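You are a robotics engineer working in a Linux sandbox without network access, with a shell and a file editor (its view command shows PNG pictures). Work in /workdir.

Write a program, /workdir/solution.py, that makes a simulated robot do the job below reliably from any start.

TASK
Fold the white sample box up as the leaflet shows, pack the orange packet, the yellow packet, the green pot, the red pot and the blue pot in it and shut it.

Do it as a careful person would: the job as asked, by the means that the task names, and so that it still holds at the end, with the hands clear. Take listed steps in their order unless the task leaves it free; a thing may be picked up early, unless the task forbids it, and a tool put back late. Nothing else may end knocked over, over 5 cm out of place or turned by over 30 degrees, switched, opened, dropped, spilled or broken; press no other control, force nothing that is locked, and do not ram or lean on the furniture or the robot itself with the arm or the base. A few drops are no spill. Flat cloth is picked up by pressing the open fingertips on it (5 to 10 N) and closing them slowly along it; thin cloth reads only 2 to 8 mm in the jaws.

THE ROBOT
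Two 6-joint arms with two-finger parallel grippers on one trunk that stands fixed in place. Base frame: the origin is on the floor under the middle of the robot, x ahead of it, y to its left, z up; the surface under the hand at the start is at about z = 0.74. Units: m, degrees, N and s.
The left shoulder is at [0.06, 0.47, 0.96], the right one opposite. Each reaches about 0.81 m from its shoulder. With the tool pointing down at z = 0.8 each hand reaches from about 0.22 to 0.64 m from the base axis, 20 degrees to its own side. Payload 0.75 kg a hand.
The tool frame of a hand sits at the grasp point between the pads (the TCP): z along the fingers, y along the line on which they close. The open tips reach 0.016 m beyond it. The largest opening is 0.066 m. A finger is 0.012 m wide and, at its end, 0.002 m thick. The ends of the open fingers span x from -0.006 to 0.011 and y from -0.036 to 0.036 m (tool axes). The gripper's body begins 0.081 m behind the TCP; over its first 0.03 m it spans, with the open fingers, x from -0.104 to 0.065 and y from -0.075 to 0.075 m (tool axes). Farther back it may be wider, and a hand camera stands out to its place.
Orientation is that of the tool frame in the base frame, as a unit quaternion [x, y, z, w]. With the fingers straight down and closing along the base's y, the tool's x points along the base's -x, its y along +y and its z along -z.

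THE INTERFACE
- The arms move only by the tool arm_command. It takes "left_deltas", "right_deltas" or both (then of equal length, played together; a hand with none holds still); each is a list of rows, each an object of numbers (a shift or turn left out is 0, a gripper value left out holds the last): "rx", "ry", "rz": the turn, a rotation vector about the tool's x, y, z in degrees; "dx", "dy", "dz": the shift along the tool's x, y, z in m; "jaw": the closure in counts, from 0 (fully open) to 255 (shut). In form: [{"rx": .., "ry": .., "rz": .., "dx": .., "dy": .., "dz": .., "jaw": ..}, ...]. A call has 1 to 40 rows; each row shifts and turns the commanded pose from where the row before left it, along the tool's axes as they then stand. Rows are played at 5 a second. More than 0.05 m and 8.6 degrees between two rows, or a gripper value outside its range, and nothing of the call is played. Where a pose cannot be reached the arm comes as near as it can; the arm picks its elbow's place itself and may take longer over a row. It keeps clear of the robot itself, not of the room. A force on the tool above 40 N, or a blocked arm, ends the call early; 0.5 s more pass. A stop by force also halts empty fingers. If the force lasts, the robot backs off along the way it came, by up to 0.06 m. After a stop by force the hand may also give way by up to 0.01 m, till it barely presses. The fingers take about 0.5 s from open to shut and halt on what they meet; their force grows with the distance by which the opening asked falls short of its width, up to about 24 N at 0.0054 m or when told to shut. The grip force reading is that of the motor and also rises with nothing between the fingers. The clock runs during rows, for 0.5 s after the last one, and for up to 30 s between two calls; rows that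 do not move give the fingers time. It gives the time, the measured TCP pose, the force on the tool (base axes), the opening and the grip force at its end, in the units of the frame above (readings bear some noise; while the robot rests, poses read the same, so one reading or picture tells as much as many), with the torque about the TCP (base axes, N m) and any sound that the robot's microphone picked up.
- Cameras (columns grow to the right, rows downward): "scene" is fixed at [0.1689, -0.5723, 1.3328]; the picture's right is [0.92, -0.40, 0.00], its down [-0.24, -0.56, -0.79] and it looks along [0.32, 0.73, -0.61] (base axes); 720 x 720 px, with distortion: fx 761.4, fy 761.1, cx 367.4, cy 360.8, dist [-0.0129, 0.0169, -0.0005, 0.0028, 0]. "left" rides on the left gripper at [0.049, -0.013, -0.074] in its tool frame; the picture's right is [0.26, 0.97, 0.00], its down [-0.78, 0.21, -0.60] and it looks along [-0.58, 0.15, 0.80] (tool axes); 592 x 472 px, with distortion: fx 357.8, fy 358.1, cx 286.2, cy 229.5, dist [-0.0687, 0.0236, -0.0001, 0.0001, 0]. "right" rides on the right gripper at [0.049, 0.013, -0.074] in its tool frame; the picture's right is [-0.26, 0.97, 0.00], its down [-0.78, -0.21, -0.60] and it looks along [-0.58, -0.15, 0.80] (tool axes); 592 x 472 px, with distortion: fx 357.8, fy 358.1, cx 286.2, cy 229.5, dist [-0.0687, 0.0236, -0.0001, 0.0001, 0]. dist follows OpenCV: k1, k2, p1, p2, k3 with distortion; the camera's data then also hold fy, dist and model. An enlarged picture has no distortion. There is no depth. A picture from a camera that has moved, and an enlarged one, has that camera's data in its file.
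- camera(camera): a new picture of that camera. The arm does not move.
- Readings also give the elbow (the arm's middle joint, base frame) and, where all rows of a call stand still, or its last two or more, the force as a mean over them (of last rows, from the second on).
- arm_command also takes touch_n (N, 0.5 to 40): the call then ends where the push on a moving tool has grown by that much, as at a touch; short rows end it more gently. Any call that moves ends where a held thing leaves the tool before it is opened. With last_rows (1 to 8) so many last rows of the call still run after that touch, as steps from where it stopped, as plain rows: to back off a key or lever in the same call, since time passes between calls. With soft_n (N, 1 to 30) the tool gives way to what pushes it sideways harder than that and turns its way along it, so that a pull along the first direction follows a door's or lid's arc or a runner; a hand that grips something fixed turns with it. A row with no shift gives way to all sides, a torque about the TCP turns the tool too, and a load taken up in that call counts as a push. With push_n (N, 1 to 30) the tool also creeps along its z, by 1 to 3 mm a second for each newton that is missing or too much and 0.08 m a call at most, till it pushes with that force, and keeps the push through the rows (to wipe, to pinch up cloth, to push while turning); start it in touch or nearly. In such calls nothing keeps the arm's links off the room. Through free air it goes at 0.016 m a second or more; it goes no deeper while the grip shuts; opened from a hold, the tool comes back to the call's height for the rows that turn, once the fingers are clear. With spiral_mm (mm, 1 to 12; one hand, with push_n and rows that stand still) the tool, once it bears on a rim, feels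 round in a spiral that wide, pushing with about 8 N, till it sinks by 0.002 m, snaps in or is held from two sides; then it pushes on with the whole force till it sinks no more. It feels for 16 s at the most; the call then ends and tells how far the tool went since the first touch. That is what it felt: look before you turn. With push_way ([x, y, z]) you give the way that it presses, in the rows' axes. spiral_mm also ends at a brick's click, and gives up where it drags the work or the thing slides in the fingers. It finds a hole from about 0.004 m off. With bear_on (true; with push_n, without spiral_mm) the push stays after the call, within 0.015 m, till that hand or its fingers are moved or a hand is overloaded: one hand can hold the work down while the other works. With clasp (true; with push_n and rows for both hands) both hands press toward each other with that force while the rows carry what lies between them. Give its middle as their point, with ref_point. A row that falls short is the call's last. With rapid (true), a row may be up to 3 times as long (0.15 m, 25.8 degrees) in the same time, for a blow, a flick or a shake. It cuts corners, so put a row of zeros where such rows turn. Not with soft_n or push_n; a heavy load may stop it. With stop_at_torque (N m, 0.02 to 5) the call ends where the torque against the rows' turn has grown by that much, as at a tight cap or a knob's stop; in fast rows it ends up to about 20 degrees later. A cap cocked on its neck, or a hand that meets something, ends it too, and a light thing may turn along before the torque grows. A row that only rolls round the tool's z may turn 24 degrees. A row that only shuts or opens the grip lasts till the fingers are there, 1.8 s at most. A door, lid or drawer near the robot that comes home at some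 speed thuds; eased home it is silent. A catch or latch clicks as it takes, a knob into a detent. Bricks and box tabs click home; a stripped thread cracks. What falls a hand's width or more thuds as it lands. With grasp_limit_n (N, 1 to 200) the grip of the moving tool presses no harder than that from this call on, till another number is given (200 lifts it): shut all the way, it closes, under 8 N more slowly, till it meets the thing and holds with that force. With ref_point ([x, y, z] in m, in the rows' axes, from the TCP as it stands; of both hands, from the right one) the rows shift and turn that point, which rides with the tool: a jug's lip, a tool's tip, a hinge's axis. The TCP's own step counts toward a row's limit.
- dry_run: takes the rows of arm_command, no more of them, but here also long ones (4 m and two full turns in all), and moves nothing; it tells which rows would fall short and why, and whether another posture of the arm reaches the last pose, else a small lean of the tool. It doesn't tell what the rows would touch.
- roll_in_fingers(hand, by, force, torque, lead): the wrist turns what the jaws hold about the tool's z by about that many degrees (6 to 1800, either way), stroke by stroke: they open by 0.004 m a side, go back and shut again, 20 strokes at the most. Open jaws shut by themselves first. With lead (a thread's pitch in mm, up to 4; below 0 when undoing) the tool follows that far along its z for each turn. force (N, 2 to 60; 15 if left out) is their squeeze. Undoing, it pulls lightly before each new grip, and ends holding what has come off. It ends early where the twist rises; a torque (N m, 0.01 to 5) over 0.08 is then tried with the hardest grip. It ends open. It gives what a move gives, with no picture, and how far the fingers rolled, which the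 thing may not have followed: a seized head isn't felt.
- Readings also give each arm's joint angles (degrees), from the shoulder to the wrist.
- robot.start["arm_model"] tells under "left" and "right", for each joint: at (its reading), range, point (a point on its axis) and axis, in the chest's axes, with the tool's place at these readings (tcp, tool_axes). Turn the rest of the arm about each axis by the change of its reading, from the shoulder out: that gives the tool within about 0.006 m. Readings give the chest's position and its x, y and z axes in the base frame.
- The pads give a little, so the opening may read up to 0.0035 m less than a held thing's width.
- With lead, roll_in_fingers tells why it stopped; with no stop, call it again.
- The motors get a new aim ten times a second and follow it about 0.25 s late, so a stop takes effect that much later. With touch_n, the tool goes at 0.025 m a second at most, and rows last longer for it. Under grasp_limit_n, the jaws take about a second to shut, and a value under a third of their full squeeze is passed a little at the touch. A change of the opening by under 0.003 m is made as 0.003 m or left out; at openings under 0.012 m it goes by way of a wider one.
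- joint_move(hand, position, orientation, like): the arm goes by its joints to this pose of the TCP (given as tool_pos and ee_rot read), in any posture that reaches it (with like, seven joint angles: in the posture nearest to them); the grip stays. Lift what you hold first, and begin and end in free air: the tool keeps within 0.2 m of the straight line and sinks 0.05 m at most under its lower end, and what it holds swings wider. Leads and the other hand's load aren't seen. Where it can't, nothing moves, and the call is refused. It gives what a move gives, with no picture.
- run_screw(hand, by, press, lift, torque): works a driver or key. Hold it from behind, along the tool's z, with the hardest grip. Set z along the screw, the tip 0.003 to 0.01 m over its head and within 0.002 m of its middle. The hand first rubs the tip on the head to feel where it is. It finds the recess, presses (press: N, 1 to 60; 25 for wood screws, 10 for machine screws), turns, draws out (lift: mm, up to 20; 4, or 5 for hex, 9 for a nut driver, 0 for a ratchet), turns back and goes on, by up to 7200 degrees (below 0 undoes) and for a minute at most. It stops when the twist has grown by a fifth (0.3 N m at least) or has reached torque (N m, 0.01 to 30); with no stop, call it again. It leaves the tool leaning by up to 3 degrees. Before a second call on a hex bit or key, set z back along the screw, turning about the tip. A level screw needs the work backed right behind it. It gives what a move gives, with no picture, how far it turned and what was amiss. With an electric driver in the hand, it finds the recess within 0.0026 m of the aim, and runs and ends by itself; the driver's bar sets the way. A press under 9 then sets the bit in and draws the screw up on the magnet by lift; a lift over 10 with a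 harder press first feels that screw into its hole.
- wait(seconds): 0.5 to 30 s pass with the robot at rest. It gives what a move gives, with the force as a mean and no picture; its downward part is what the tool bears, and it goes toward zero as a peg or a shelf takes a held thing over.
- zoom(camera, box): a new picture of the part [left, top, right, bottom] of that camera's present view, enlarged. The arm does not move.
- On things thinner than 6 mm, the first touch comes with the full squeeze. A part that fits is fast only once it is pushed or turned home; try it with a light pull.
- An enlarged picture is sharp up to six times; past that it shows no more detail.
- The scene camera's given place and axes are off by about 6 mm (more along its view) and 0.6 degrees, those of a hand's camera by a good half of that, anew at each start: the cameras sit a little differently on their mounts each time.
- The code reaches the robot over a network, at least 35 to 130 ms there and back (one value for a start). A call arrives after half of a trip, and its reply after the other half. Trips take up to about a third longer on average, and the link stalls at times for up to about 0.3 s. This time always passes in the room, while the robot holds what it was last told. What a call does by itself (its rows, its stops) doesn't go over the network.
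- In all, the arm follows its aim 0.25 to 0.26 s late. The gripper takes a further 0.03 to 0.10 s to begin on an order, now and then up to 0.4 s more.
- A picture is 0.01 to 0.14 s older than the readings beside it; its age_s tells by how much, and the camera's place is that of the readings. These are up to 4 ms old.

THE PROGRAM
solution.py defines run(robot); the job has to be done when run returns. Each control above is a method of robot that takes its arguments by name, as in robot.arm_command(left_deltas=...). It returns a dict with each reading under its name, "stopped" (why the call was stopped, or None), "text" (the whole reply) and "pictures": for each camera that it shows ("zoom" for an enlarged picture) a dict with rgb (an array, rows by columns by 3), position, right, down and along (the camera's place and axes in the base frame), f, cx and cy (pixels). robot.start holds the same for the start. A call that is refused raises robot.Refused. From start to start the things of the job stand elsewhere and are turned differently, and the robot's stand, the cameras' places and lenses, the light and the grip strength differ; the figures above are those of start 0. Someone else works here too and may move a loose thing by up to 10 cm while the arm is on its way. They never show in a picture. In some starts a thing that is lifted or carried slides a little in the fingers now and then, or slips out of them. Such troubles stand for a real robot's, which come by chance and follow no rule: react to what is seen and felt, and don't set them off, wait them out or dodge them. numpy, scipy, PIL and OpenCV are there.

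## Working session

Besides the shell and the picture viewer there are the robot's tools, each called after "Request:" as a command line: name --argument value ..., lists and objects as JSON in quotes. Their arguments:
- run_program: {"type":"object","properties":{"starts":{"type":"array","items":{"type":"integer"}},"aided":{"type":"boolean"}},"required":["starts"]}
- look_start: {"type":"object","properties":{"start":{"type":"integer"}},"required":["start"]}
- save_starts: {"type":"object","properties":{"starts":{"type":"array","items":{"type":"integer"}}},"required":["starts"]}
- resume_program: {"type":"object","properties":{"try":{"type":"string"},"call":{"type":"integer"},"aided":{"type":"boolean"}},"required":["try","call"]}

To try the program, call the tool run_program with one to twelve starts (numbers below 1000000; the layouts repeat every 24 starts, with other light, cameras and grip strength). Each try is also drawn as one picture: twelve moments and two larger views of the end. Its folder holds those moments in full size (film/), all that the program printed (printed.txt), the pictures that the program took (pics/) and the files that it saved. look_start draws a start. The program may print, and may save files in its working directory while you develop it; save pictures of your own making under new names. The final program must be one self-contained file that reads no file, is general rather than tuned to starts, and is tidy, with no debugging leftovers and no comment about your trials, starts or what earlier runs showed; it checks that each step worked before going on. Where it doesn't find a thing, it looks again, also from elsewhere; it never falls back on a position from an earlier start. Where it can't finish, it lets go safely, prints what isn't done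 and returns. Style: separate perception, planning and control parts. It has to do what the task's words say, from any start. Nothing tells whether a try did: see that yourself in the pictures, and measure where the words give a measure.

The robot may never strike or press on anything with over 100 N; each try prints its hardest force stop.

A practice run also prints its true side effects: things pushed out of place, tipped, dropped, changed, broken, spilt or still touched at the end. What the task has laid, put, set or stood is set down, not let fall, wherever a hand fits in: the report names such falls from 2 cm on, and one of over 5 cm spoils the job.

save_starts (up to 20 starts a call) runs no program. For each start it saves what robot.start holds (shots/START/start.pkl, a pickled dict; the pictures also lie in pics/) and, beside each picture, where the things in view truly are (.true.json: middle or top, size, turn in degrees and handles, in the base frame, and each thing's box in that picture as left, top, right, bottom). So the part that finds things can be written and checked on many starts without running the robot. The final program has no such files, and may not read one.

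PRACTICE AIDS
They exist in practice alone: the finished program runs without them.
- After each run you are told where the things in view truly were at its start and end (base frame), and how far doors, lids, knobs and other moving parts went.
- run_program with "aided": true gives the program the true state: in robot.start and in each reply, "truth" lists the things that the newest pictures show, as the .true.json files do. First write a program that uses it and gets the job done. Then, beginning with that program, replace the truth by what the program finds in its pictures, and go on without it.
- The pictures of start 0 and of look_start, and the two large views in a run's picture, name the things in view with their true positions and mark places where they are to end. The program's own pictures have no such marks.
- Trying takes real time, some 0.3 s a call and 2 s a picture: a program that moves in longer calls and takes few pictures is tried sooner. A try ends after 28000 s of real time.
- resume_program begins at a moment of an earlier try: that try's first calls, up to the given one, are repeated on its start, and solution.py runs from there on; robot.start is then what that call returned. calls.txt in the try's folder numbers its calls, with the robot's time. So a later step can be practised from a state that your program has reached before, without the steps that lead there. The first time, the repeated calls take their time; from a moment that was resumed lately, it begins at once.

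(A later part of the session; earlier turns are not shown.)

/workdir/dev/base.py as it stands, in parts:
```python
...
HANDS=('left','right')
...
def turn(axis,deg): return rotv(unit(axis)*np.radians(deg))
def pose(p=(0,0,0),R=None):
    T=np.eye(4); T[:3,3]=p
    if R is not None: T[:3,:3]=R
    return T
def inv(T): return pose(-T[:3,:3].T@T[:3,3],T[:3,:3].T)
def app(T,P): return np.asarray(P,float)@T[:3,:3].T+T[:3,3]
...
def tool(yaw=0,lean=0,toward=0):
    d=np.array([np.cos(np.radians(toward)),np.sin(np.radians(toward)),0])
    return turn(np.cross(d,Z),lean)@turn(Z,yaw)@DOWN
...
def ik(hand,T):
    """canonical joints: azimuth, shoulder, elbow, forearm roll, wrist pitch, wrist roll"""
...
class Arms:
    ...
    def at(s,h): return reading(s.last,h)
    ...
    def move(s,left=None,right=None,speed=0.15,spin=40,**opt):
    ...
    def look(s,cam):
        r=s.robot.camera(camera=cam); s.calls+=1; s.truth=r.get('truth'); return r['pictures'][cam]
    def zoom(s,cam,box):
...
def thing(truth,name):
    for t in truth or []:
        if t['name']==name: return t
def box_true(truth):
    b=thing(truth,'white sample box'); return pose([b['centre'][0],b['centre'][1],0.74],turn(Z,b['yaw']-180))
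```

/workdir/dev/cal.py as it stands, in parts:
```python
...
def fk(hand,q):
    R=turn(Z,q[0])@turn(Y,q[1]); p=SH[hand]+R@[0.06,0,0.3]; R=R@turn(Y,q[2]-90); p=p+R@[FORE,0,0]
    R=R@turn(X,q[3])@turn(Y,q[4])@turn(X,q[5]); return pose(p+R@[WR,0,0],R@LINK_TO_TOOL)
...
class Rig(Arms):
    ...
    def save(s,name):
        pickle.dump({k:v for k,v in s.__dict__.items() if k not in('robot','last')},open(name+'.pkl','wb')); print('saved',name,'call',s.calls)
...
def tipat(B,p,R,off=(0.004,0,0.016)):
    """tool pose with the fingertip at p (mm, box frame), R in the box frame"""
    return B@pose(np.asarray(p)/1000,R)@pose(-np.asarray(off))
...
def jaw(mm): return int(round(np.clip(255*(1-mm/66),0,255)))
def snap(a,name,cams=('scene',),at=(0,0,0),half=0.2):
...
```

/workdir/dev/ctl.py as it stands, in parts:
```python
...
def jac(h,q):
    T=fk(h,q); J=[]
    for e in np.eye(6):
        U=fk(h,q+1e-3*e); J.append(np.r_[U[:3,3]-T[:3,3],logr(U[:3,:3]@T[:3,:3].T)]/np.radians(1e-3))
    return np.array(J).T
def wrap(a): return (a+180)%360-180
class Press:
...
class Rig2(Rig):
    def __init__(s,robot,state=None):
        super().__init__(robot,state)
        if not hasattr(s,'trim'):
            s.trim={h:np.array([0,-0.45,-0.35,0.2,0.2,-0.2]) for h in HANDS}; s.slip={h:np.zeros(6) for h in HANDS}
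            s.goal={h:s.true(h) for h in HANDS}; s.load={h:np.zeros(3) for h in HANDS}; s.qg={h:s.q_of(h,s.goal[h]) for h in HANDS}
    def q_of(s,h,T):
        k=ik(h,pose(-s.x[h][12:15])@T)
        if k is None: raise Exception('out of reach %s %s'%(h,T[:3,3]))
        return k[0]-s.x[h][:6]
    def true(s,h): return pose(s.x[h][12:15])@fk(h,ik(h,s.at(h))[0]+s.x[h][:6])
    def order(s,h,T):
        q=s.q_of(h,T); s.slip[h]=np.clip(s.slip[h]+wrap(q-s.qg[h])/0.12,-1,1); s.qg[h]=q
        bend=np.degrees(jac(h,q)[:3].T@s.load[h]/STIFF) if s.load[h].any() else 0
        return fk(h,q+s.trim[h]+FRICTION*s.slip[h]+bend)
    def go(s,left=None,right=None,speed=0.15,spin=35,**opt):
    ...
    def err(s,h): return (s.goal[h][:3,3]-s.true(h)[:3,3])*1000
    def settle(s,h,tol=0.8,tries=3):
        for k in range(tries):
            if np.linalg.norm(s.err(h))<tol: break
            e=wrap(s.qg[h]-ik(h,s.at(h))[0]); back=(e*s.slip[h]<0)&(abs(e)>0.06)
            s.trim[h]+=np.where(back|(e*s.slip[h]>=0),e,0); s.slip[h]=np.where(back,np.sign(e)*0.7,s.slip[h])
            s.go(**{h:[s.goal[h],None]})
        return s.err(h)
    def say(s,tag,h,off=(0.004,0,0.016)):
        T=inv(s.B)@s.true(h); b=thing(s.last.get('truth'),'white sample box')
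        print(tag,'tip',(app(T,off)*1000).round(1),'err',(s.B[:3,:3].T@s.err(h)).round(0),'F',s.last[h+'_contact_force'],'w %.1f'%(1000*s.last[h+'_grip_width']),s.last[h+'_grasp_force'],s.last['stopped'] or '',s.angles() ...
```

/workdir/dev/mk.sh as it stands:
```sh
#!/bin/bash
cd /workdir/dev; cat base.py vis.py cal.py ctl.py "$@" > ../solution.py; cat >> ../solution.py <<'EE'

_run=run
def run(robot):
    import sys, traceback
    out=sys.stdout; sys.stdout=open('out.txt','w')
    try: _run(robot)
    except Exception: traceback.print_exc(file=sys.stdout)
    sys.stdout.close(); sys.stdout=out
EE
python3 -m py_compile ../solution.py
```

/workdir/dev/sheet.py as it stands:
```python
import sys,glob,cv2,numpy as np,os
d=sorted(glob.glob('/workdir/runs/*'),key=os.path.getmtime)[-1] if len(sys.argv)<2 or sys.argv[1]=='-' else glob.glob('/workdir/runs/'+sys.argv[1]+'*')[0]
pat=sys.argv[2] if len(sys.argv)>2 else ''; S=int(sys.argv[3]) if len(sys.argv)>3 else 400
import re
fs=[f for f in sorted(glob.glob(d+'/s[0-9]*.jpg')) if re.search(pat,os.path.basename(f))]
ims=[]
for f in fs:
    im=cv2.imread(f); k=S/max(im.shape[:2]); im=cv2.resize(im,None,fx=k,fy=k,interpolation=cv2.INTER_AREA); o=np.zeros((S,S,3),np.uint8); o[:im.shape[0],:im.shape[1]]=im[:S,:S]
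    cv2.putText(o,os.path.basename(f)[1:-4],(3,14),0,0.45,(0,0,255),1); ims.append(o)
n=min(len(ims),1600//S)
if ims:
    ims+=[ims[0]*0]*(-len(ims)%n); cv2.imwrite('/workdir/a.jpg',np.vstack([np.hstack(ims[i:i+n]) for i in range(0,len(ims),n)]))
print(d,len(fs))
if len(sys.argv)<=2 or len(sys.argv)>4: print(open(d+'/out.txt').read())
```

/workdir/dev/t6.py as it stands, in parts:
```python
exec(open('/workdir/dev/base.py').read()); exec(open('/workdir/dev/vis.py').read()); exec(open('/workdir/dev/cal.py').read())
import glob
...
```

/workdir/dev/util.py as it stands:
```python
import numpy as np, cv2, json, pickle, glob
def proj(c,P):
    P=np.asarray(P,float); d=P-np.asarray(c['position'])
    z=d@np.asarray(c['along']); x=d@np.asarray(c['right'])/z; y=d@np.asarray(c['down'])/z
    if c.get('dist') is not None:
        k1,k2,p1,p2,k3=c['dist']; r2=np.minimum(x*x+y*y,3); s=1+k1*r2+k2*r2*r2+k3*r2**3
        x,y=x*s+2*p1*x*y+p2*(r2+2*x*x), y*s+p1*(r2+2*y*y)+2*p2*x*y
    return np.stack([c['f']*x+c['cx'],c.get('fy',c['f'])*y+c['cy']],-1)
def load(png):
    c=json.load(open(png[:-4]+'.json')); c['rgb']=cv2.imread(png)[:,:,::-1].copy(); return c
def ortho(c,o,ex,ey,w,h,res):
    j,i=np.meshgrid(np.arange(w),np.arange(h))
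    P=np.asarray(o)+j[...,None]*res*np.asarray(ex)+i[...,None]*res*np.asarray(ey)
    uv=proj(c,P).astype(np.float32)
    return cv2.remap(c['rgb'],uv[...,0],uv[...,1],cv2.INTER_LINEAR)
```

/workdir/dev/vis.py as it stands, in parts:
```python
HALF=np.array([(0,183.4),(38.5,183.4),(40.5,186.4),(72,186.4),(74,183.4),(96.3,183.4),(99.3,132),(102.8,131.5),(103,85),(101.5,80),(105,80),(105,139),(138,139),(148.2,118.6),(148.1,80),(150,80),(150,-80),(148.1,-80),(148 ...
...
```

```bash
cd /workdir; python3 dev/sheet.py
```

```text
/workdir/runs/014_start6 0
[[-1.2, 2.3, -4.1], [-0.5, 1.8, 0.2], [-0.1, -0.9, 2.0], [0.6, -0.4, 0.8]] [ 0.29 -0.69  0.53 -0.26 -0.33  0.28]
     [[0.2, -1.1, -0.9], [1.0, 0.7, 0.3], [-0.5, -0.5, -0.9], [0.2, 0.4, -2.3]]
[[-1.5, -2.4, -2.6], [-0.3, -1.0, 0.4], [-0.4, 0.9, -0.4], [0.3, 0.7, 0.1]] [-0.09 -0.29  0.32 -0.33 -0.47  0.1 ]
     [[0.7, -0.5, 1.6], [3.9, -0.5, 3.0], [1.6, -0.4, -1.4], [0.8, -0.2, 1.2]]
[[0.9, -2.4, 1.1], [0.0, 0.8, -1.8], [-0.2, 1.3, -0.7], [0.9, 1.5, -0.1]] [ 0.03  0.16 -0.24 -0.64  0.01  0.32]
     [[0.0, 1.6, -1.1], [1.2, 0.5, 3.5], [-0.6, 0.7, 3.4], [-1.6, 1.6, 3.8]]
[[1.7, 0.7, 3.5], [-1.3, -0.4, 1.0], [-1.7, -0.4, 0.1], [0.9, 0.7, -0.9]] [-0.13 -0.7   0.48 -0.38 -0.8   0.24]
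     [[2.3, 2.9, -3.2], [1.1, 0.9, -2.7], [3.5, 1.5, -3.1], [-0.9, 0.5, -4.9]]
[[0.8, 2.2, -2.3], [-0.1, 1.0, -1.2], [0.6, -0.5, 0.9], [1.0, -0.7, 4.6]] [ 0.08 -0.39  0.43 -0.15 -0.59 -0.35]
     [[1.3, -1.3, 4.4], [1.0, -0.4, 2.6], [-0.4, -0.3, -1.2], [0.6, -2.3, 3.2]]
[[-2.5, 0.1, -1.4], [1.8, -1.3, 3.8], [1.9, -0.8, 2.1], [-1.9, 0.5, -0.8]] [-0.12 -0.74  0.19  0.17 -0.65 -0.37]
     [[0.4, 1.7, 0.3], [-1.8, 2.7, -5.2], [-0.9, 4.7, -5.9], [-1.5, 3.9, -4.4]]
[[-0.1, 2.9, -3.4], [0.5, 1.2, -0.9], [0.6, -1.5, 1.8], [-0.7, -1.1, 1.6]] [ 0.2  -0.63  0.43  0.11 -0.75 -0.06]
     [[-1.8, -1.3, -2.0], [-0.3, -1.3, 2.7], [-1.0, -0.6, -0.1], [-0.3, -1.4, -4.4]]
[[-1.5, -3.3, 0.3], [-1.7, 0.6, -3.8], [-0.4, 0.7, -0.8], [0.7, -0.0, 0.9]] [-0.22  0.28 -0.41 -0.31  0.2  -0.03]
     [[1.6, 0.3, 4.3], [1.9, -0.3, 4.4], [1.1, -0.6, 1.2], [1.4, 1.2, 1.7]]
[[2.3, 1.6, 2.9], [1.8, -0.4, 1.0], [1.4, -0.6, 0.6], [-0.3, -0.6, 0.3]] [ 0.13 -0.28 -0.41 -0.09 -0.41 -0.  ]
     [[-4.3, 1.2, -2.7], [-4.7, 2.0, -0.5], [-5.0, 4.1, -0.3], [-4.5, 2.5, -1.9]]
[[-3.8, 3.7, -3.3], [0.6, -1.5, 2.9], [0.0, 1.0, 0.3], [-0.3, -0.7, 0.9]] [ 0.04 -0.74  0.45  0.08 -0.29 -0.26]
     [[1.7, -0.4, -1.3], [-0.4, -1.2, -3.1], [0.4, -2.4, -5.1], [1.0, -2.9, -1.7]]
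```

```bash
cd /workdir; cat > dev/e8.py <<'E'
def run(robot):
    a=Rig2(robot,'/workdir/runs/006_start6/cal.pkl'); h='left'
    q0=ik(h,pose([0.38,0.12,0.86],tool(-50,15,-50)))[0]
    a.move(left=[fk(h,q0),None,None,None]); 
    for j in (0,1,2,4,3):
        print('joint',j); q=q0.copy(); m0=ik(h,a.at(h))[0]
        for d in [0.2]*6+[0,0]+[-0.2]*9+[0.2]*3:
            q[j]+=d; a.move(left=[fk(h,q)]); print('  %.1f'%(q[j]-q0[j]),(ik(h,a.at(h))[0]-m0).round(2))
E
dev/mk.sh e8.py
```

```text
(no output)
```

Request:
resume_program --try "006_start6" --call 31

```text
start 6: the program ran to its end; ended at 128 s after 101 calls; force stops 0; side effects: none; picture: runs/015_start6/film.png
truly, at the start (base frame, m): white sample box middle [0.389, 0.011, 0.741], turned -177.0 degrees; orange packet middle [0.598, -0.048, 0.75], turned -99.0 degrees; white sample box inside top [0.389, 0.01, 0.743], turned -177.0 degrees; yellow packet middle [0.607, -0.196, 0.75], turned -97.0 degrees; green pot middle [0.554, 0.194, 0.75], turned -89.0 degrees; red pot middle [0.6, 0.108, 0.75], turned -102.0 degrees; blue pot middle [0.596, 0.031, 0.75], turned -80.0 degrees; white sample box wall top middle [0.382, 0.144, 0.741], turned to -0.0 degrees (shut 90.0, open 0.0); white sample box inner wall middle [0.38, 0.171, 0.741], turned to 0.0 degrees (shut 90.0, open 0.0); white sample box front wall middle [0.383, 0.117, 0.741], turned to -0.0 degrees (shut 90.0, open 0.0); white sample box right front ear middle [0.258, 0.112, 0.741], turned to -0.0 degrees (shut 90.0, open 0.0); white sample box back wall middle [0.395, -0.094, 0.741], turned to -0.0 degrees (shut 90.0, open 0.0); white sample box right back ear middle [0.27, -0.101, 0.741], turned to 0.0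 degrees (shut 90.0, open 0.0); white sample box lid middle [0.401, -0.195, 0.741], turned to 0.0 degrees (shut 90.0, open 0.0); white sample box right lid wing middle [0.286, -0.204, 0.741], turned to 0.0 degrees (shut 90.0, open 0.0); white sample box right side middle [0.264, 0.004, 0.741], turned to 0.0 degrees (shut 90.0, open 0.0)
truly, at the end (base frame, m): white sample box middle [0.389, 0.011, 0.741], turned -177.0 degrees; yellow packet middle [0.607, -0.196, 0.75], turned -97.0 degrees; green pot middle [0.554, 0.194, 0.75], turned -89.0 degrees; red pot middle [0.6, 0.108, 0.75], turned -102.0 degrees; white sample box front wall middle [0.383, 0.117, 0.741], turned to -0.0 degrees (shut 90.0, open 0.0); white sample box wall top middle [0.382, 0.144, 0.741], turned to -0.0 degrees (shut 90.0, open 0.0); white sample box inner wall middle [0.38, 0.171, 0.741], turned to 0.0 degrees (shut 90.0, open 0.0); white sample box right front ear middle [0.258, 0.112, 0.741], turned to -0.0 degrees (shut 90.0, open 0.0); white sample box left front ear middle [0.508, 0.126, 0.741], turned to -0.0 degrees (shut 90.0, open 0.0); white sample box right side middle [0.264, 0.004, 0.741], turned to 0.0 degrees (shut 90.0, open 0.0); white sample box left side middle [0.515, 0.018, 0.741], turned to 0.0 degrees (shut 90.0, open 0.0); white sample box back wall middle [0.395, -0.094, 0.741], turned to -0.0 degrees (shut 90.0, open 0.0); upright grey clip middle [0.425, -0.41, 0.753], turned -90.0 degrees; upright grey clip middle [0.425, -0.446, 0.753], turned -90.0 degrees; upright grey clip middle [0.425, -0.482, 0.753], turned -90.0 degrees; white sample box lid flap middle [0.406, -0.29, 0.741], turned to 0.0 degrees (shut 90.0, open 0.0)
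truly, parts that move: white sample box wall top turns from 90 (shut) to 0 (open) degrees: -0 at the start, -0 to -0 on the way, -0 at the end; white sample box inner wall turns from 90 (shut) to 0 (open) degrees: 0 at the start, 0 to 0 on the way, 0 at the end; white sample box front wall turns from 90 (shut) to 0 (open) degrees: -0 at the start, -0 to -0 on the way, -0 at the end; white sample box right front ear turns from 90 (shut) to 0 (open) degrees: -0 at the start, -0 to -0 on the way, -0 at the end; white sample box back wall turns from 90 (shut) to 0 (open) degrees: -0 at the start, -0 to -0 on the way, -0 at the end; white sample box right back ear turns from 90 (shut) to 0 (open) degrees: 0 at the start, 0 to 0 on the way, 0 at the end; white sample box lid turns from 90 (shut) to 0 (open) degrees: 0 at the start, 0 to 0 on the way, 0 at the end; white sample box right lid wing turns from 90 (shut) to 0 (open) degrees: 0 at the start, 0 to 0 on the way, 0 at the end
```

```bash
cd /workdir; python3 dev/sheet.py
```

```text
/workdir/runs/015_start6 0
joint 0
  0.2 [ 0.01  0.02  0.01  0.01 -0.14  0.26]
  0.4 [ 0.23  0.18 -0.25 -0.19 -0.44  0.61]
  0.6 [ 0.66  0.16 -0.17 -0.43 -0.91  0.88]
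  0.8 [ 0.96  0.2  -0.27 -0.7  -0.77  1.05]
  1.0 [ 1.15  0.2  -0.22 -0.76 -0.82  1.18]
  1.2 [ 1.15  0.3  -0.28 -0.36 -0.53  0.65]
  1.2 [ 1.19  0.31 -0.22 -0.37 -0.59  0.7 ]
  1.2 [ 1.2   0.32 -0.24 -0.38 -0.58  0.72]
  1.0 [ 1.2   0.36 -0.32 -0.4  -0.54  0.84]
  0.8 [ 1.2   0.36 -0.32 -0.38 -0.55  0.72]
  0.6 [ 1.1   0.36 -0.32 -0.39 -0.55  0.88]
  0.4 [ 0.9   0.38 -0.31 -0.58 -0.51  1.06]
  0.2 [ 0.72  0.36 -0.27 -0.33 -0.59  0.94]
  0.0 [ 0.39  0.38 -0.32 -0.47 -0.5   0.95]
  -0.2 [ 0.18  0.34 -0.28 -0.37 -0.51  0.58]
  -0.4 [ 0.13  0.35 -0.29 -0.42 -0.5   0.92]
  -0.6 [-0.15  0.35 -0.25 -0.5  -0.59  0.85]
  -0.4 [-0.15  0.37 -0.29 -0.5  -0.58  0.85]
  -0.2 [-0.14  0.37 -0.29 -0.52 -0.56  0.97]
  0.0 [-0.08  0.38 -0.33 -0.35 -0.5   0.71]
joint 1
  0.2 [ 0.09  0.01  0.04 -0.22 -0.35  0.24]
  0.4 [ 0.05  0.2   0.05  0.34 -0.42 -0.57]
  0.6 [ 0.08  0.3   0.12  0.24 -0.47 -0.38]
  0.8 [ 0.16  0.53  0.06  0.19 -0.39 -0.01]
  1.0 [ 0.12  0.75  0.01  0.23 -0.3  -0.08]
  1.2 [ 0.19  0.92  0.06 -0.19 -0.49  0.37]
  1.2 [ 0.19  0.92  0.11 -0.19 -0.54  0.38]
  1.2 [ 0.19  0.93  0.11 -0.19 -0.55  0.38]
  1.0 [ 0.22  0.94  0.12 -0.2  -0.57  0.42]
  0.8 [ 0.23  0.89  0.15 -0.17 -0.3   0.4 ]
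  0.6 [0.15 0.85 0.18 0.05 0.02 0.13]
  0.4 [ 0.19  0.86  0.03 -0.08  0.37  0.25]
  0.2 [ 0.22  0.92 -0.09 -0.09  0.07  0.44]
  0.0 [ 0.22  0.91 -0.1  -0.09  0.08  0.44]
  -0.2 [ 0.18  0.89 -0.08  0.05 -0.03 -0.06]
  -0.4 [ 0.19  0.87 -0.08  0.07 -0.02 -0.16]
  -0.6 [ 0.19  0.38  0.    0.12 -0.07  0.07]
  -0.4 [ 0.21  0.29  0.09 -0.16 -0.26  0.38]
  -0.2 [ 0.21  0.31  0.05 -0.16 -0.23  0.38]
  0.0 [ 0.25  0.32  0.08 -0.2  -0.18  0.23]
joint 2
  0.2 [-0.02  0.01  0.07  0.13  0.08 -0.26]
  0.4 [ 0.03 -0.07  0.32 -0.07 -0.13  0.03]
  0.6 [ 0.04 -0.01  0.58 -0.05 -0.2   0.03]
  0.8 [ 0.06  0.    0.61 -0.11 -0.13  0.09]
  1.0 [ 0.02 -0.01  0.97 -0.01 -0.33 -0.01]
  1.2 [-0.01 -0.03  1.03 -0.21 -0.05  0.19]
  1.2 [-0.   -0.04  1.03 -0.25  0.06  0.12]
  1.2 [-0.   -0.04  1.03 -0.25  0.06  0.12]
  1.0 [ 0.01 -0.01  0.96 -0.13  0.15  0.26]
  0.8 [-0.01 -0.05  1.02 -0.07  0.02  0.2 ]
  0.6 [-0.01 -0.03  0.67  0.    0.25  0.16]
  0.4 [-0.    0.01  0.58  0.37  0.37 -0.44]
  0.2 [ 0.01 -0.04  0.44  0.2   0.27 -0.43]
  0.0 [ 0.07 -0.08  0.4  -0.    0.05 -0.24]
  -0.2 [ 0.07 -0.07  0.35 -0.    0.08 -0.24]
  -0.4 [ 0.04 -0.06 -0.13  0.04  0.19 -0.24]
  -0.6 [ 0.03 -0.05 -0.53  0.05  0.58 -0.27]
  -0.4 [ 0.03 -0.04 -0.57  0.05  0.61 -0.27]
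  -0.2 [-0.01 -0.03 -0.53  0.27  0.24 -0.55]
  0.0 [ 0.03 -0.02 -0.05  0.1  -0.03 -0.29]
joint 4
  0.2 [-0.   -0.02  0.09 -0.   -0.06 -0.  ]
  0.4 [ 0.01 -0.05  0.2  -0.01 -0.15  0.01]
  0.6 [ 0.01 -0.07  0.25  0.32  0.53 -0.25]
  0.8 [ 0.   -0.07  0.22  0.3   0.57 -0.13]
  1.0 [ 0.   -0.07  0.22  0.3   0.57 -0.13]
  1.2 [-0.02 -0.05  0.15  0.12  1.29 -0.2 ]
  1.2 [-0.03 -0.06  0.17  0.12  1.29 -0.21]
  1.2 [-0.03 -0.07  0.16  0.12  1.3  -0.21]
  1.0 [-0.01 -0.06  0.15  0.09  1.3  -0.02]
  0.8 [-0.03 -0.07  0.17  0.02  1.04  0.26]
  0.6 [-0.03 -0.05  0.11  0.08  0.97  0.22]
  0.4 [-0.02 -0.01  0.01  0.08  1.03  0.24]
  0.2 [-0.02 -0.09  0.14  0.03  0.1   0.32]
  0.0 [-0.01 -0.08  0.12  0.03  0.11  0.33]
  -0.2 [-0.01 -0.06  0.08  0.03  0.14  0.33]
  -0.4 [-0.01 -0.05  0.03  0.03  0.17  0.33]
  -0.6 [ 0.01 -0.02 -0.03 -0.23  0.01  0.53]
  -0.4 [-0.01 -0.07  0.05 -0.16 -0.12  0.45]
  -0.2 [-0.   -0.02 -0.05 -0.16 -0.07  0.46]
  0.0 [ 0.03 -0.04  0.02 -0.26 -0.17  0.21]
joint 3
  0.2 [-0.1  -0.02  0.07  0.83  0.05 -0.38]
  0.4 [-0.09 -0.03  0.09  0.83  0.04 -0.37]
  0.6 [-0.06 -0.    0.02  0.67  0.3  -0.13]
  0.8 [-0.05 -0.    0.02  0.68  0.2   0.13]
  1.0 [ 0.01 -0.05  0.14  1.28 -0.07 -0.05]
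  1.2 [-0.03 -0.05  0.13  1.3  -0.07 -0.1 ]
  1.2 [-0.03 -0.06  0.13  1.3  -0.05 -0.1 ]
  1.2 [-0.03 -0.06  0.13  1.3  -0.05 -0.1 ]
  1.0 [-0.02 -0.07  0.15  1.3  -0.06 -0.09]
  0.8 [-0.02 -0.07  0.15  1.3  -0.06 -0.09]
  0.6 [-0.03 -0.08  0.16  1.3  -0.07 -0.1 ]
  0.4 [-0.08 -0.08  0.1   1.15  0.06 -0.31]
  0.2 [-0.08 -0.07  0.11  1.15  0.04 -0.31]
  0.0 [-0.01 -0.03  0.05  0.58  0.14 -0.13]
  -0.2 [-0.03 -0.02  0.05  0.64  0.13 -0.44]
  -0.4 [-0.04 -0.06  0.1   0.13  0.1  -0.23]
  -0.6 [-0.05 -0.07  0.11  0.13  0.1  -0.24]
  -0.4 [-0.05 -0.07  0.11  0.13  0.1  -0.24]
  -0.2 [-0.06 -0.07  0.1   0.1   0.12 -0.01]
  0.0 [-0.06 -0.07  0.1   0.1   0.12 -0.01]
```

```bash
cd /workdir; python3 - <<'E'
s=open('dev/ctl.py').read()
i=s.index("    def settle"); j=s.index("    def say")
s=s[:i]+'''    def settle(s,h,tol=1.5,tries=4,weight=np.eye(3)):
        for k in range(tries):
            if np.linalg.norm(weight@s.err(h))<tol: break
            e=np.zeros(6); e[:3]=np.degrees(np.linalg.solve(jac(h,s.qg[h])[:3,:3],s.err(h)/1000))
            s.trim[h]+=0.4*e; s.nudge[h]=0.4*e+0.6*s.nudge[h]; s.slip[h]=np.clip(s.slip[h]+e/0.25,-1,1)
            s.go(**{h:[s.goal[h],None]})
        return s.err(h)
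'''+s[j:]
s=s.replace("s.slip={h:np.zeros(6) for h in HANDS}","s.slip={h:np.zeros(6) for h in HANDS}; s.nudge={h:np.zeros(6) for h in HANDS}")
s=s.replace("q=s.q_of(h,T); s.slip","q=s.q_of(h,T); s.nudge[h]*=np.exp(-np.abs(wrap(q-s.qg[h]))[:3].max()/3); s.slip").replace("q+s.trim[h]+","q+s.trim[h]+s.nudge[h]+")
s=s.replace("[0,-0.45,-0.35,0.2,0.2,-0.2]","[0,-0.45,-0.2,0.1,0.1,-0.1]")
open('dev/ctl.py','w').write(s)
E
cat > dev/e9.py <<'E'
def run(robot):
    a=Rig2(robot,'/workdir/runs/006_start6/cal.pkl'); h='left'; a.look('scene')
    def P(u,z,roll,w): return tipat(a.B,[u,0,z],turn(Y,roll)@tool(-90),(0.004,w/2000,0.016))
    a.go(left=[P(-89,60,0,66),0,P(-89,10,-2.6,66),None]); a.say('hover',h); a.settle(h); a.say('hover',h)
    a.go(left=[P(-89,3,-2.6,66),Press(0,0,-7),None],speed=0.05); a.say('down',h); a.look(h)
    a.go(left=[jaw(20),None,None,None,None,None],grasp_limit_n=7); a.say('close',h)
    w=a.last['left_grip_width']*1000; ub=app(inv(a.B)@a.true(h),[0.004,w/2000,0.016])[0]*1000
    for roll in (3,8,15,25,35,45,52):
        a.go(left=[P(ub,3,roll,w),None],spin=15); a.say('roll%d'%roll,h,(0.004,w/2000,0.016)); w=a.last['left_grip_width']*1000
        if roll in (25,52): snap(a,'r%d'%roll,('left',))
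    a.go(left=[0,None,None]); a.say('open',h)
    a.go(left=[Press(0,0,0),P(-80,60,40,66),None]); a.say('away',h); snap(a,'away',('left',))
    for k in range(3): a.last=robot.wait(seconds=5); a.calls+=1; a.say('5s',h)
    a.save('end')
E
dev/mk.sh e9.py
```

```text
(no output)
```

Request:
resume_program --try "006_start6" --call 31 --aided true

```text
start 6: the program ran to its end; ended at 72 s after 14 calls; force stops 0; side effects: sample box is still touched; picture: runs/016_start6/film.png
truly, at the start (base frame, m): white sample box middle [0.389, 0.011, 0.741], turned -177.0 degrees; orange packet middle [0.598, -0.048, 0.75], turned -99.0 degrees; white sample box inside top [0.389, 0.01, 0.743], turned -177.0 degrees; yellow packet middle [0.607, -0.196, 0.75], turned -97.0 degrees; green pot middle [0.554, 0.194, 0.75], turned -89.0 degrees; red pot middle [0.6, 0.108, 0.75], turned -102.0 degrees; blue pot middle [0.596, 0.031, 0.75], turned -80.0 degrees; white sample box wall top middle [0.382, 0.144, 0.741], turned to -0.0 degrees (shut 90.0, open 0.0); white sample box inner wall middle [0.38, 0.171, 0.741], turned to 0.0 degrees (shut 90.0, open 0.0); white sample box front wall middle [0.383, 0.117, 0.741], turned to -0.0 degrees (shut 90.0, open 0.0); white sample box right front ear middle [0.258, 0.112, 0.741], turned to -0.0 degrees (shut 90.0, open 0.0); white sample box back wall middle [0.395, -0.094, 0.741], turned to -0.0 degrees (shut 90.0, open 0.0); white sample box right back ear middle [0.27, -0.101, 0.741], turned to 0.0 degrees (shut 90.0, open 0.0); white sample box lid middle [0.401, -0.195, 0.741], turned to 0.0 degrees (shut 90.0, open 0.0); white sample box right lid wing middle [0.286, -0.204, 0.741], turned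 to 0.0 degrees (shut 90.0, open 0.0); white sample box right side middle [0.264, 0.004, 0.741], turned to 0.0 degrees (shut 90.0, open 0.0)
truly, at the end (base frame, m): white sample box middle [0.382, 0.01, 0.741], turned -176.0 degrees; yellow packet middle [0.607, -0.196, 0.75], turned -97.0 degrees; green pot middle [0.554, 0.194, 0.75], turned -89.0 degrees; red pot middle [0.6, 0.108, 0.75], turned -102.0 degrees; white sample box right side middle [0.256, 0.001, 0.742], turned to 0.0 degrees (shut 90.0, open 0.0); white sample box right back ear middle [0.264, -0.104, 0.742], turned to 0.0 degrees (shut 90.0, open 0.0); white sample box right front ear middle [0.249, 0.108, 0.742], turned to 0.0 degrees (shut 90.0, open 0.0); white sample box back wall middle [0.389, -0.095, 0.742], turned to 0.0 degrees (shut 90.0, open 0.0); white sample box front wall middle [0.374, 0.116, 0.742], turned to 0.0 degrees (shut 90.0, open 0.0); white sample box wall top middle [0.372, 0.143, 0.742], turned to -0.0 degrees (shut 90.0, open 0.0); white sample box inner wall middle [0.37, 0.17, 0.742], turned to -0.0 degrees (shut 90.0, open 0.0); white sample box right lid wing middle [0.282, -0.207, 0.742], turned to 0.0 degrees (shut 90.0, open 0.0); white sample box left side middle [0.507, 0.019, 0.742], turned to 0.0 degrees (shut 90.0, open 0.0); white sample box lid middle [0.397, -0.195, 0.742], turned to -0.0 degrees (shut 90.0, open 0.0); white sample box left front ear middle [0.499, 0.127, 0.742], turned to 0.0 degrees (shut 90.0, open 0.0); upright grey clip middle [0.425, -0.41, 0.753], turned -90.0 degrees
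truly, parts that move: white sample box wall top turns from 90 (shut) to 0 (open) degrees: -0 at the start, -0 to -0 on the way, -0 at the end; white sample box inner wall turns from 90 (shut) to 0 (open) degrees: 0 at the start, 0 to 0 on the way, -0 at the end; white sample box front wall turns from 90 (shut) to 0 (open) degrees: -0 at the start, -0 to -0 on the way, 0 at the end; white sample box right front ear turns from 90 (shut) to 0 (open) degrees: -0 at the start, -0 to -0 on the way, 0 at the end; white sample box back wall turns from 90 (shut) to 0 (open) degrees: -0 at the start, -0 to -0 on the way, 0 at the end; white sample box right back ear turns from 90 (shut) to 0 (open) degrees: 0 at the start, 0 to 0 on the way, 0 at the end; white sample box lid turns from 90 (shut) to 0 (open) degrees: 0 at the start, 0 to 0 on the way, -0 at the end; white sample box right lid wing turns from 90 (shut) to 0 (open) degrees: 0 at the start, 0 to 0 on the way, 0 at the end
```

```bash
cd /workdir; python3 dev/sheet.py
```

```text
/workdir/runs/016_start6 1
hover tip [-115.5   -0.4   12.4] err [-6.  0. -4.] F [0.4, -0.6, 2.6] w 66.0 0.0   ([0.389, 0.011, 0.741], -177.0, 0) 
hover tip [-121.9   -0.4    8.2] err [0. 1. 0.] F [-0.1, -1.3, 0.9] w 66.0 0.1   ([0.389, 0.011, 0.741], -177.0, 0) 
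down tip [-122.8    2.2    1.3] err [ 1. -2.  0.] F [1.9, -2.9, 14.1] w 66.0 0.0   ([0.389, 0.011, 0.741], -177.0, 0) 
close tip [-125.7    1.7    0.7] err [ 4. -1.  1.] F [-3.2, 3.1, 12.5] w 54.0 7.0   ([0.385, 0.011, 0.741], -176.0, 0) 
roll3 tip [-99.    1.2   2.4] err [ 0. -1.  1.] F [-2.9, 6.1, 9.5] w 53.7 6.1  SN=6 ([0.385, 0.011, 0.741], -176.0, 0) 
roll8 tip [-98.9   1.1   2.7] err [ 0. -1.  1.] F [-2.7, 5.1, 10.4] w 53.7 5.2  SN=12 ([0.385, 0.011, 0.741], -176.0, 0) 
roll15 tip [-93.3   2.7  -0.8] err [-5. -2.  4.] F [1.4, -0.9, 3.0] w 21.6 0.1   ([0.379, 0.013, 0.742], -176.0, 0) 
roll25 tip [-105.3    0.2    3. ] err [7. 0. 0.] F [-6.0, 7.4, 11.3] w 20.4 0.1   ([0.381, 0.011, 0.741], -176.0, 0) 
roll35 tip [-104.9   -0.4    3.5] err [ 6.  1. -0.] F [-8.0, 9.6, 14.8] w 19.8 0.0   ([0.382, 0.01, 0.741], -176.0, 0) 
roll45 tip [-105.    -0.3    4.1] err [ 8.  1. -1.] F [-1.3, 1.6, 11.8] w 20.1 0.0   ([0.382, 0.01, 0.741], -176.0, 0) 
Traceback (most recent call last):
  File "solution.py", line 282, in run
    try: _run(robot)
         ~~~~^^^^^^^
  File "solution.py", line 271, in run
    a.go(left=[P(ub,3,roll,w),None],spin=15); a.say('roll%d'%roll,h,(0.004,w/2000,0.016)); w=a.last['left_grip_width']*1000
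    ~~~~^^^^^^^^^^^^^^^^^^^^^^^^^^^^^^^^^^^^
  File "solution.py", line 247, in go
    out+=[s.order(h,blend(A,w,(k+1)/n)) for k in range(n)]; s.goal[h]=w
          ~~~~~~~^^^^^^^^^^^^^^^^^^^^^^
  File "solution.py", line 235, in order
    q=s.q_of(h,T); s.nudge[h]*=np.exp(-np.abs(wrap(q-s.qg[h]))[:3].max()/3); s.slip[h]=np.clip(s.slip[h]+wrap(q-s.qg[h])/0.12,-1,1); s.qg[h]=q
  File "solution.py", line 231, in q_of
    if k is None: raise Exception('out of reach %s %s'%(h,T[:3,3]))
                  ^^^^^^^^^^^^^^^^^^^^^^^^^^^^^^^^^^^^^^^^^^^^^^^^^
Exception: out of reach left [0.301 0.004 0.761]
```

```bash
cd /workdir; cat > dev/e9.py <<'E'
def run(robot):
    a=Rig2(robot,'/workdir/runs/006_start6/cal.pkl'); h='left'; a.look('scene')
    def P(u,z,roll,w): return tipat(a.B,[u,20,z],turn(Y,roll)@tool(-90),(0.004,w/2000,0.016))
    for press,grip in ((12,8),(18,12),(24,17)):
        a.go(left=[P(-156,40,0,-66),0,P(-156,8,-4,-66),None]); a.settle(h); a.say('hover',h,(0.004,-.033,0.016))
        a.go(left=[P(-156,0,-4,-66),Press(0,0,-2),None],speed=0.05); a.say('down',h,(0.004,-.033,0.016)); a.look(h)
        a.go(left=[P(-147,0,-4,-66),None],speed=0.03); a.say('in',h,(0.004,-.033,0.016))
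        ub=app(inv(a.B)@a.true(h),[0.004,0.033,0.016])[0]*1000
        a.go(left=[P(ub,3,-2.3,66),Press(0,0,-press/2),Press(0,0,-press),None],speed=0.03); a.say('press',h,(0.004,.033,0.016))
        a.go(left=[jaw(20),None,None,None,None,None],grasp_limit_n=grip); w=a.last['left_grip_width']*1000; a.say('close',h,(0.004,w/2000,0.016))
        ub=app(inv(a.B)@a.true(h),[0.004,w/2000,0.016])[0]*1000
        for roll in (2,6,10,14,18,22,26,30,35,40):
            a.go(left=[P(ub,3,roll,w)],spin=15); w=a.last['left_grip_width']*1000; a.say('roll%d'%roll,h,(0.004,w/2000,0.016))
            if w<35: break
            if roll in (10,30): snap(a,'r%d'%roll,('left',))
        a.go(left=[0,None,None]); a.say('open',h)
        a.go(left=[Press(0,0,0),P(-80,60,roll,66),None]); a.say('away',h)
        for k in range(2): a.last=robot.wait(seconds=4); a.calls+=1; a.say('4s',h)
        if thing(a.last['truth'],'white sample box right side')['now']>5: break
        b=thing(a.last['truth'],'white sample box'); a.B=box_true(a.last['truth'])
    a.save('end')
E
dev/mk.sh e9.py
```

```text
(no output)
```

Request:
resume_program --try "006_start6" --call 31 --aided true

```text
start 6: the program ran to its end; ended at 129 s after 46 calls; force stops 0; side effects: none; picture: runs/017_start6/film.png
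truly, at the start (base frame, m): white sample box middle [0.389, 0.011, 0.741], turned -177.0 degrees; orange packet middle [0.598, -0.048, 0.75], turned -99.0 degrees; white sample box inside top [0.389, 0.01, 0.743], turned -177.0 degrees; yellow packet middle [0.607, -0.196, 0.75], turned -97.0 degrees; green pot middle [0.554, 0.194, 0.75], turned -89.0 degrees; red pot middle [0.6, 0.108, 0.75], turned -102.0 degrees; blue pot middle [0.596, 0.031, 0.75], turned -80.0 degrees; white sample box wall top middle [0.382, 0.144, 0.741], turned to -0.0 degrees (shut 90.0, open 0.0); white sample box inner wall middle [0.38, 0.171, 0.741], turned to 0.0 degrees (shut 90.0, open 0.0); white sample box front wall middle [0.383, 0.117, 0.741], turned to -0.0 degrees (shut 90.0, open 0.0); white sample box right front ear middle [0.258, 0.112, 0.741], turned to -0.0 degrees (shut 90.0, open 0.0); white sample box back wall middle [0.395, -0.094, 0.741], turned to -0.0 degrees (shut 90.0, open 0.0); white sample box right back ear middle [0.27, -0.101, 0.741], turned to 0.0 degrees (shut 90.0, open 0.0); white sample box lid middle [0.401, -0.195, 0.741], turned to 0.0 degrees (shut 90.0, open 0.0); white sample box right lid wing middle [0.286, -0.204, 0.741], turned to 0.0 degrees (shut 90.0, open 0.0); white sample box right side middle [0.264, 0.004, 0.741], turned to 0.0 degrees (shut 90.0, open 0.0)
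truly, at the end (base frame, m): white sample box middle [0.396, 0.007, 0.742], turned -177.0 degrees; yellow packet middle [0.607, -0.196, 0.75], turned -97.0 degrees; green pot middle [0.554, 0.194, 0.75], turned -89.0 degrees; red pot middle [0.6, 0.108, 0.75], turned -102.0 degrees; white sample box right side middle [0.272, 0.0, 0.749], turned to 18.2 degrees (shut 90.0, open 0.0); white sample box right front ear middle [0.266, 0.107, 0.749], turned to 0.0 degrees (shut 90.0, open 0.0); white sample box right back ear middle [0.279, -0.105, 0.749], turned to 0.0 degrees (shut 90.0, open 0.0); white sample box front wall middle [0.39, 0.113, 0.742], turned to 0.1 degrees (shut 90.0, open 0.0); white sample box wall top middle [0.389, 0.14, 0.742], turned to -0.0 degrees (shut 90.0, open 0.0); white sample box back wall middle [0.403, -0.099, 0.742], turned to -0.0 degrees (shut 90.0, open 0.0); white sample box inner wall middle [0.387, 0.167, 0.742], turned to -0.0 degrees (shut 90.0, open 0.0); white sample box right lid wing middle [0.294, -0.209, 0.742], turned to 0.0 degrees (shut 90.0, open 0.0); white sample box left side middle [0.522, 0.014, 0.742], turned to 0.0 degrees (shut 90.0, open 0.0); white sample box lid middle [0.409, -0.199, 0.741], turned to 0.0 degrees (shut 90.0, open 0.0); white sample box left front ear middle [0.515, 0.122, 0.742], turned to 0.0 degrees (shut 90.0, open 0.0); upright grey clip middle [0.425, -0.41, 0.753], turned -90.0 degrees
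truly, parts that move: white sample box wall top turns from 90 (shut) to 0 (open) degrees: -0 at the start, -0 to -0 on the way, -0 at the end; white sample box inner wall turns from 90 (shut) to 0 (open) degrees: 0 at the start, 0 to 0 on the way, -0 at the end; white sample box front wall turns from 90 (shut) to 0 (open) degrees: -0 at the start, -0 to 0.1 on the way, 0.1 at the end; white sample box right front ear turns from 90 (shut) to 0 (open) degrees: -0 at the start, -0 to -0 on the way, 0 at the end; white sample box back wall turns from 90 (shut) to 0 (open) degrees: -0 at the start, -0 to 0.1 on the way, -0 at the end; white sample box right back ear turns from 90 (shut) to 0 (open) degrees: 0 at the start, 0 to 0 on the way, 0 at the end; white sample box lid turns from 90 (shut) to 0 (open) degrees: 0 at the start, -0.1 to 0 on the way, 0 at the end; white sample box right lid wing turns from 90 (shut) to 0 (open) degrees: 0 at the start, 0 to 0 on the way, 0 at the end
```

```bash
cd /workdir; python3 dev/sheet.py
```

```text
/workdir/runs/017_start6 3
hover tip [-155.8   19.9    6.4] err [-0.  0.  1.] F [0.7, -1.7, -0.2] w 66.0 0.1   ([0.389, 0.011, 0.741], -177.0, 0) 
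down tip [-156.7   21.4   -0.4] err [ 1. -1.  0.] F [1.3, -1.5, 7.5] w 66.0 0.0   ([0.389, 0.011, 0.741], -177.0, 0) 
in tip [-155.5   20.5   -0.5] err [9. 1. 0.] F [-5.4, 5.9, 4.7] w 66.0 0.0   ([0.389, 0.011, 0.741], -177.0, 0) 
press tip [-90.4  20.4   2.6] err [ 1. -0.  1.] F [2.2, -6.2, 10.7] w 65.7 0.1   ([0.389, 0.011, 0.741], -177.0, 0) 
close tip [-93.8  21.5   2.5] err [-0. -2.  1.] F [2.8, -4.3, 11.7] w 56.7 9.6   ([0.387, 0.012, 0.741], -177.0, 0) 
roll2 tip [-94.5  21.5   2.5] err [ 1. -1.  1.] F [-2.6, 4.5, 15.2] w 56.1 7.0  SN=5 ([0.387, 0.012, 0.741], -177.0, 0) 
roll6 tip [-94.2  21.3   2.8] err [ 1. -1.  1.] F [-2.9, 5.7, 16.2] w 56.1 6.3  SN=10 ([0.387, 0.012, 0.741], -177.0, 0) 
roll10 tip [-94.3  21.3   2.8] err [ 1. -1.  1.] F [-4.6, 5.6, 16.9] w 55.8 5.5  SN=14 ([0.387, 0.012, 0.741], -177.0, 0) 
roll14 tip [-94.4  21.4   2.9] err [ 1. -1.  1.] F [-1.9, 4.4, 15.1] w 55.5 4.9  SN=18 ([0.387, 0.012, 0.741], -177.0, 0) 
roll18 tip [-97.2  22.5   3.1] err [-5. -2.  3.] F [2.2, -2.0, 7.8] w 37.2 0.0  SN=2 ([0.385, 0.013, 0.741], -177.0, 0) 
roll22 tip [-100.2   23.5    3.2] err [-1. -3.  3.] F [-1.2, 2.3, 11.0] w 20.1 0.0  SN=2 ([0.383, 0.014, 0.741], -176.0, 0) 
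open tip [-121.1   18.3   14.7] err [10.  2. -5.] F [-7.5, 5.3, 23.8] w 63.3 0.1  SN=2 ([0.39, 0.009, 0.741], -177.0, 0) 
away tip [-110.9   21.7   71. ] err [ 0. -1.  1.] F [0.4, -0.7, -3.7] w 65.4 0.1  SN=2 ([0.391, 0.009, 0.742], -177.0, 0) 
4s tip [-110.2   21.    72.9] err [-0. -1. -1.] F [-0.5, -0.4, -2.0] w 65.4 0.1  SN=2 ([0.391, 0.009, 0.742], -177.0, 0) 
4s tip [-109.6   20.4   74.3] err [-1. -0. -2.] F [0.0, -1.8, -1.6] w 65.4 0.0  SN=2 ([0.391, 0.009, 0.742], -177.0, 0) 
hover tip [-155.8   20.8    7.3] err [-0. -0.  0.] F [1.9, -4.6, -2.2] w 65.4 0.0  SN=2 ([0.391, 0.009, 0.742], -177.0, 0) 
down tip [-155.5   20.7   -0.5] err [-0. -1.  0.] F [0.5, -1.9, 4.5] w 65.4 0.0  SN=2 ([0.391, 0.009, 0.742], -177.0, 0) 
in tip [-150.2   19.2   -0.7] err [3. 1. 1.] F [-2.4, 4.7, 2.4] w 65.7 0.2  SN=2 ([0.391, 0.009, 0.742], -177.0, 0) 
press tip [-83.1  19.5   2.2] err [-1.  0.  1.] F [-0.3, -0.9, 17.9] w 65.4 0.0  SN=2 ([0.391, 0.009, 0.741], -177.0, 0) 
close tip [-86.4  19.5   2.2] err [-1.  0.  1.] F [0.3, -1.4, 20.5] w 60.0 10.3  SN=2 ([0.389, 0.009, 0.741], -177.0, 0) 
roll2 tip [-86.5  19.6   2.6] err [0. 0. 1.] F [-0.9, 1.6, 17.6] w 59.7 9.9  SN=7 ([0.389, 0.009, 0.741], -177.0, 0) 
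roll6 tip [-86.7  19.7   2.8] err [1. 0. 1.] F [-2.6, 0.6, 17.0] w 59.4 10.1  SN=12 ([0.389, 0.009, 0.741], -177.0, 0) 
roll10 tip [-86.6  19.5   2.8] err [0. 1. 1.] F [-2.6, 1.9, 19.8] w 59.1 9.9  SN=17 ([0.389, 0.009, 0.741], -177.0, 0) 
roll14 tip [-86.6  19.5   2.9] err [1. 1. 1.] F [-0.8, -0.4, 22.1] w 58.8 10.2  SN=22 ([0.389, 0.009, 0.741], -177.0, 0) 
roll18 tip [-86.4  19.5   3. ] err [0. 1. 1.] F [-3.5, 2.7, 20.5] w 58.2 9.6  SN=26 ([0.389, 0.009, 0.741], -177.0, 0) 
roll22 tip [-86.8  19.5   3.1] err [1. 1. 1.] F [-4.0, 2.5, 20.3] w 57.6 8.1  SN=32 ([0.389, 0.009, 0.741], -177.0, 0) 
roll26 tip [-88.1  19.5   3.1] err [2. 1. 1.] F [-3.7, 2.2, 20.9] w 55.8 7.1  SN=36 ([0.389, 0.009, 0.741], -177.0, 0) 
roll30 tip [-91.3  19.3   3.3] err [4. 1. 1.] F [-5.6, 4.5, 24.0] w 52.5 7.6  SN=39 ([0.389, 0.009, 0.741], -177.0, 0) 
roll35 tip [-94.2  19.3   3.5] err [7. 1. 1.] F [-6.4, 4.1, 23.8] w 49.5 7.7  SN=43 ([0.389, 0.009, 0.741], -177.0, 0) 
roll40 tip [-97.6  19.1   3.6] err [11.  1.  1.] F [-9.9, 7.9, 26.8] w 46.5 8.2  SN=46 ([0.389, 0.009, 0.741], -177.0, 0) 
open tip [-119.7   18.3   23. ] err [15.  3. -4.] F [-9.3, 7.1, 32.3] w 61.8 0.1  SN=18 ([0.391, 0.008, 0.741], -176.0, 0) 
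away tip [-104.5   20.3   78.5] err [-1. -0.  3.] F [0.7, -1.1, -1.8] w 66.0 0.0  SN=18 ([0.396, 0.007, 0.742], -177.0, 0) 
4s tip [-103.9   19.8   80.2] err [-1.  0.  1.] F [0.6, -1.0, -1.9] w 66.0 0.1  SN=18 ([0.396, 0.007, 0.742], -177.0, 0) 
4s tip [-103.6   19.3   81.7] err [-2.  1. -0.] F [2.5, -1.2, -1.3] w 66.0 0.1  SN=18 ([0.396, 0.007, 0.742], -177.0, 0) 
saved end call 77
```

```bash
cd /workdir; cat > dev/t7.py <<'E'
exec(open('/workdir/dev/base.py').read()); exec(open('/workdir/dev/vis.py').read())
import glob
from util import ortho
tiles=[]
for n in range(24):
    st=pickle.load(open('/workdir/shots/%d/start.pkl'%n,'rb')); T={}
    for f in glob.glob('/workdir/shots/%d/pics/*.true.json'%n):
        d=json.load(open(f))
        for t in (d if isinstance(d,list) else d['things']): T[t['name']]=t
    res=0.0033; o=np.array([0.8,0.45,0.741]); im=ortho(st['pictures']['scene'],o,[0,-1,0],[-1,0,0],266,230,res)[:,:,::-1].copy()
    px=lambda p:(int((0.45-p[1])/res),int((0.8-p[0])/res))
    B=box_true(list(T.values()))
    poly=np.r_[HALF,HALF[::-1]*[-1,1]]; P=app(B,np.c_[poly,poly[:,0]*0]); cv2.polylines(im,[np.array([px(p) for p in P])],True,(0,255,0),1)
    for k,t in T.items():
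        if 'pot' in k or 'packet' in k: cv2.circle(im,px(t['centre']),7,(255,0,255),1)
    cv2.line(im,px((0.17,1)),px((0.17,-1)),(0,255,255),1); cv2.putText(im,'%d'%n,(3,14),0,0.5,(0,0,255),2); tiles.append(im)
    it=np.array([t['centre'] for k,t in T.items() if k.split()[-1] in('pot','packet')]); L=app(inv(B),it)
    print(n,B[:2,3],T['white sample box']['yaw']%360-180,'items u',(L[:,0].min()*1000).round(),(L[:,0].max()*1000).round(),'v',(L[:,1].min()*1000).round(),(L[:,1].max()*1000).round(),len(it),[k for k in T if 'leaf' in k])
cv2.imwrite('/workdir/a.jpg',np.vstack([np.hstack(tiles[i:i+6]) for i in range(0,24,6)]))
E
cd dev; python3 t7.py
```

```text
0 [0.345 0.124] -12.0 items u 176.0 230.0 v -163.0 156.0 5 []
1 [0.351 0.004] 10.0 items u 148.0 218.0 v -229.0 261.0 5 []
2 [ 0.305 -0.082] -20.0 items u 67.0 277.0 v -41.0 292.0 5 []
3 [0.381 0.176] -13.0 items u 186.0 260.0 v -219.0 178.0 5 []
4 [0.407 0.135] -18.0 items u 151.0 211.0 v -197.0 160.0 5 []
5 [0.321 0.01 ] -25.0 items u 154.0 243.0 v -140.0 213.0 5 []
6 [0.389 0.011] 3.0 items u 174.0 216.0 v -218.0 174.0 5 []
7 [0.349 0.161] -2.0 items u 147.0 249.0 v -258.0 233.0 5 []
8 [0.357 0.143] 3.0 items u 120.0 194.0 v -357.0 85.0 5 []
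9 [0.338 0.098] 8.0 items u 182.0 220.0 v -204.0 175.0 5 []
10 [0.394 0.107] -20.0 items u 148.0 245.0 v -229.0 195.0 5 []
11 [0.409 0.186] -33.0 items u 126.0 320.0 v -116.0 218.0 5 []
12 [0.334 0.107] -26.0 items u 158.0 271.0 v -247.0 169.0 5 []
13 [0.35  0.094] -2.0 items u 138.0 209.0 v -325.0 72.0 5 []
14 [0.301 0.005] -5.0 items u 111.0 249.0 v -223.0 227.0 5 []
15 [0.404 0.111] 4.0 items u 162.0 204.0 v -363.0 66.0 5 []
16 [ 0.344 -0.018] 0.0 items u 143.0 208.0 v -194.0 224.0 5 []
17 [0.392 0.061] -13.0 items u 174.0 248.0 v -224.0 172.0 5 []
18 [0.351 0.049] -33.0 items u 54.0 338.0 v -123.0 239.0 5 []
19 [0.379 0.109] -30.0 items u 115.0 296.0 v -106.0 241.0 5 []
20 [0.38 0.14] -24.0 items u 132.0 276.0 v -98.0 211.0 5 []
21 [ 0.311 -0.069] -36.0 items u 34.0 301.0 v -48.0 281.0 5 []
22 [0.313 0.007] -27.0 items u 18.0 227.0 v -85.0 255.0 5 []
23 [0.338 0.108] 4.0 items u 182.0 199.0 v -357.0 71.0 5 []
```

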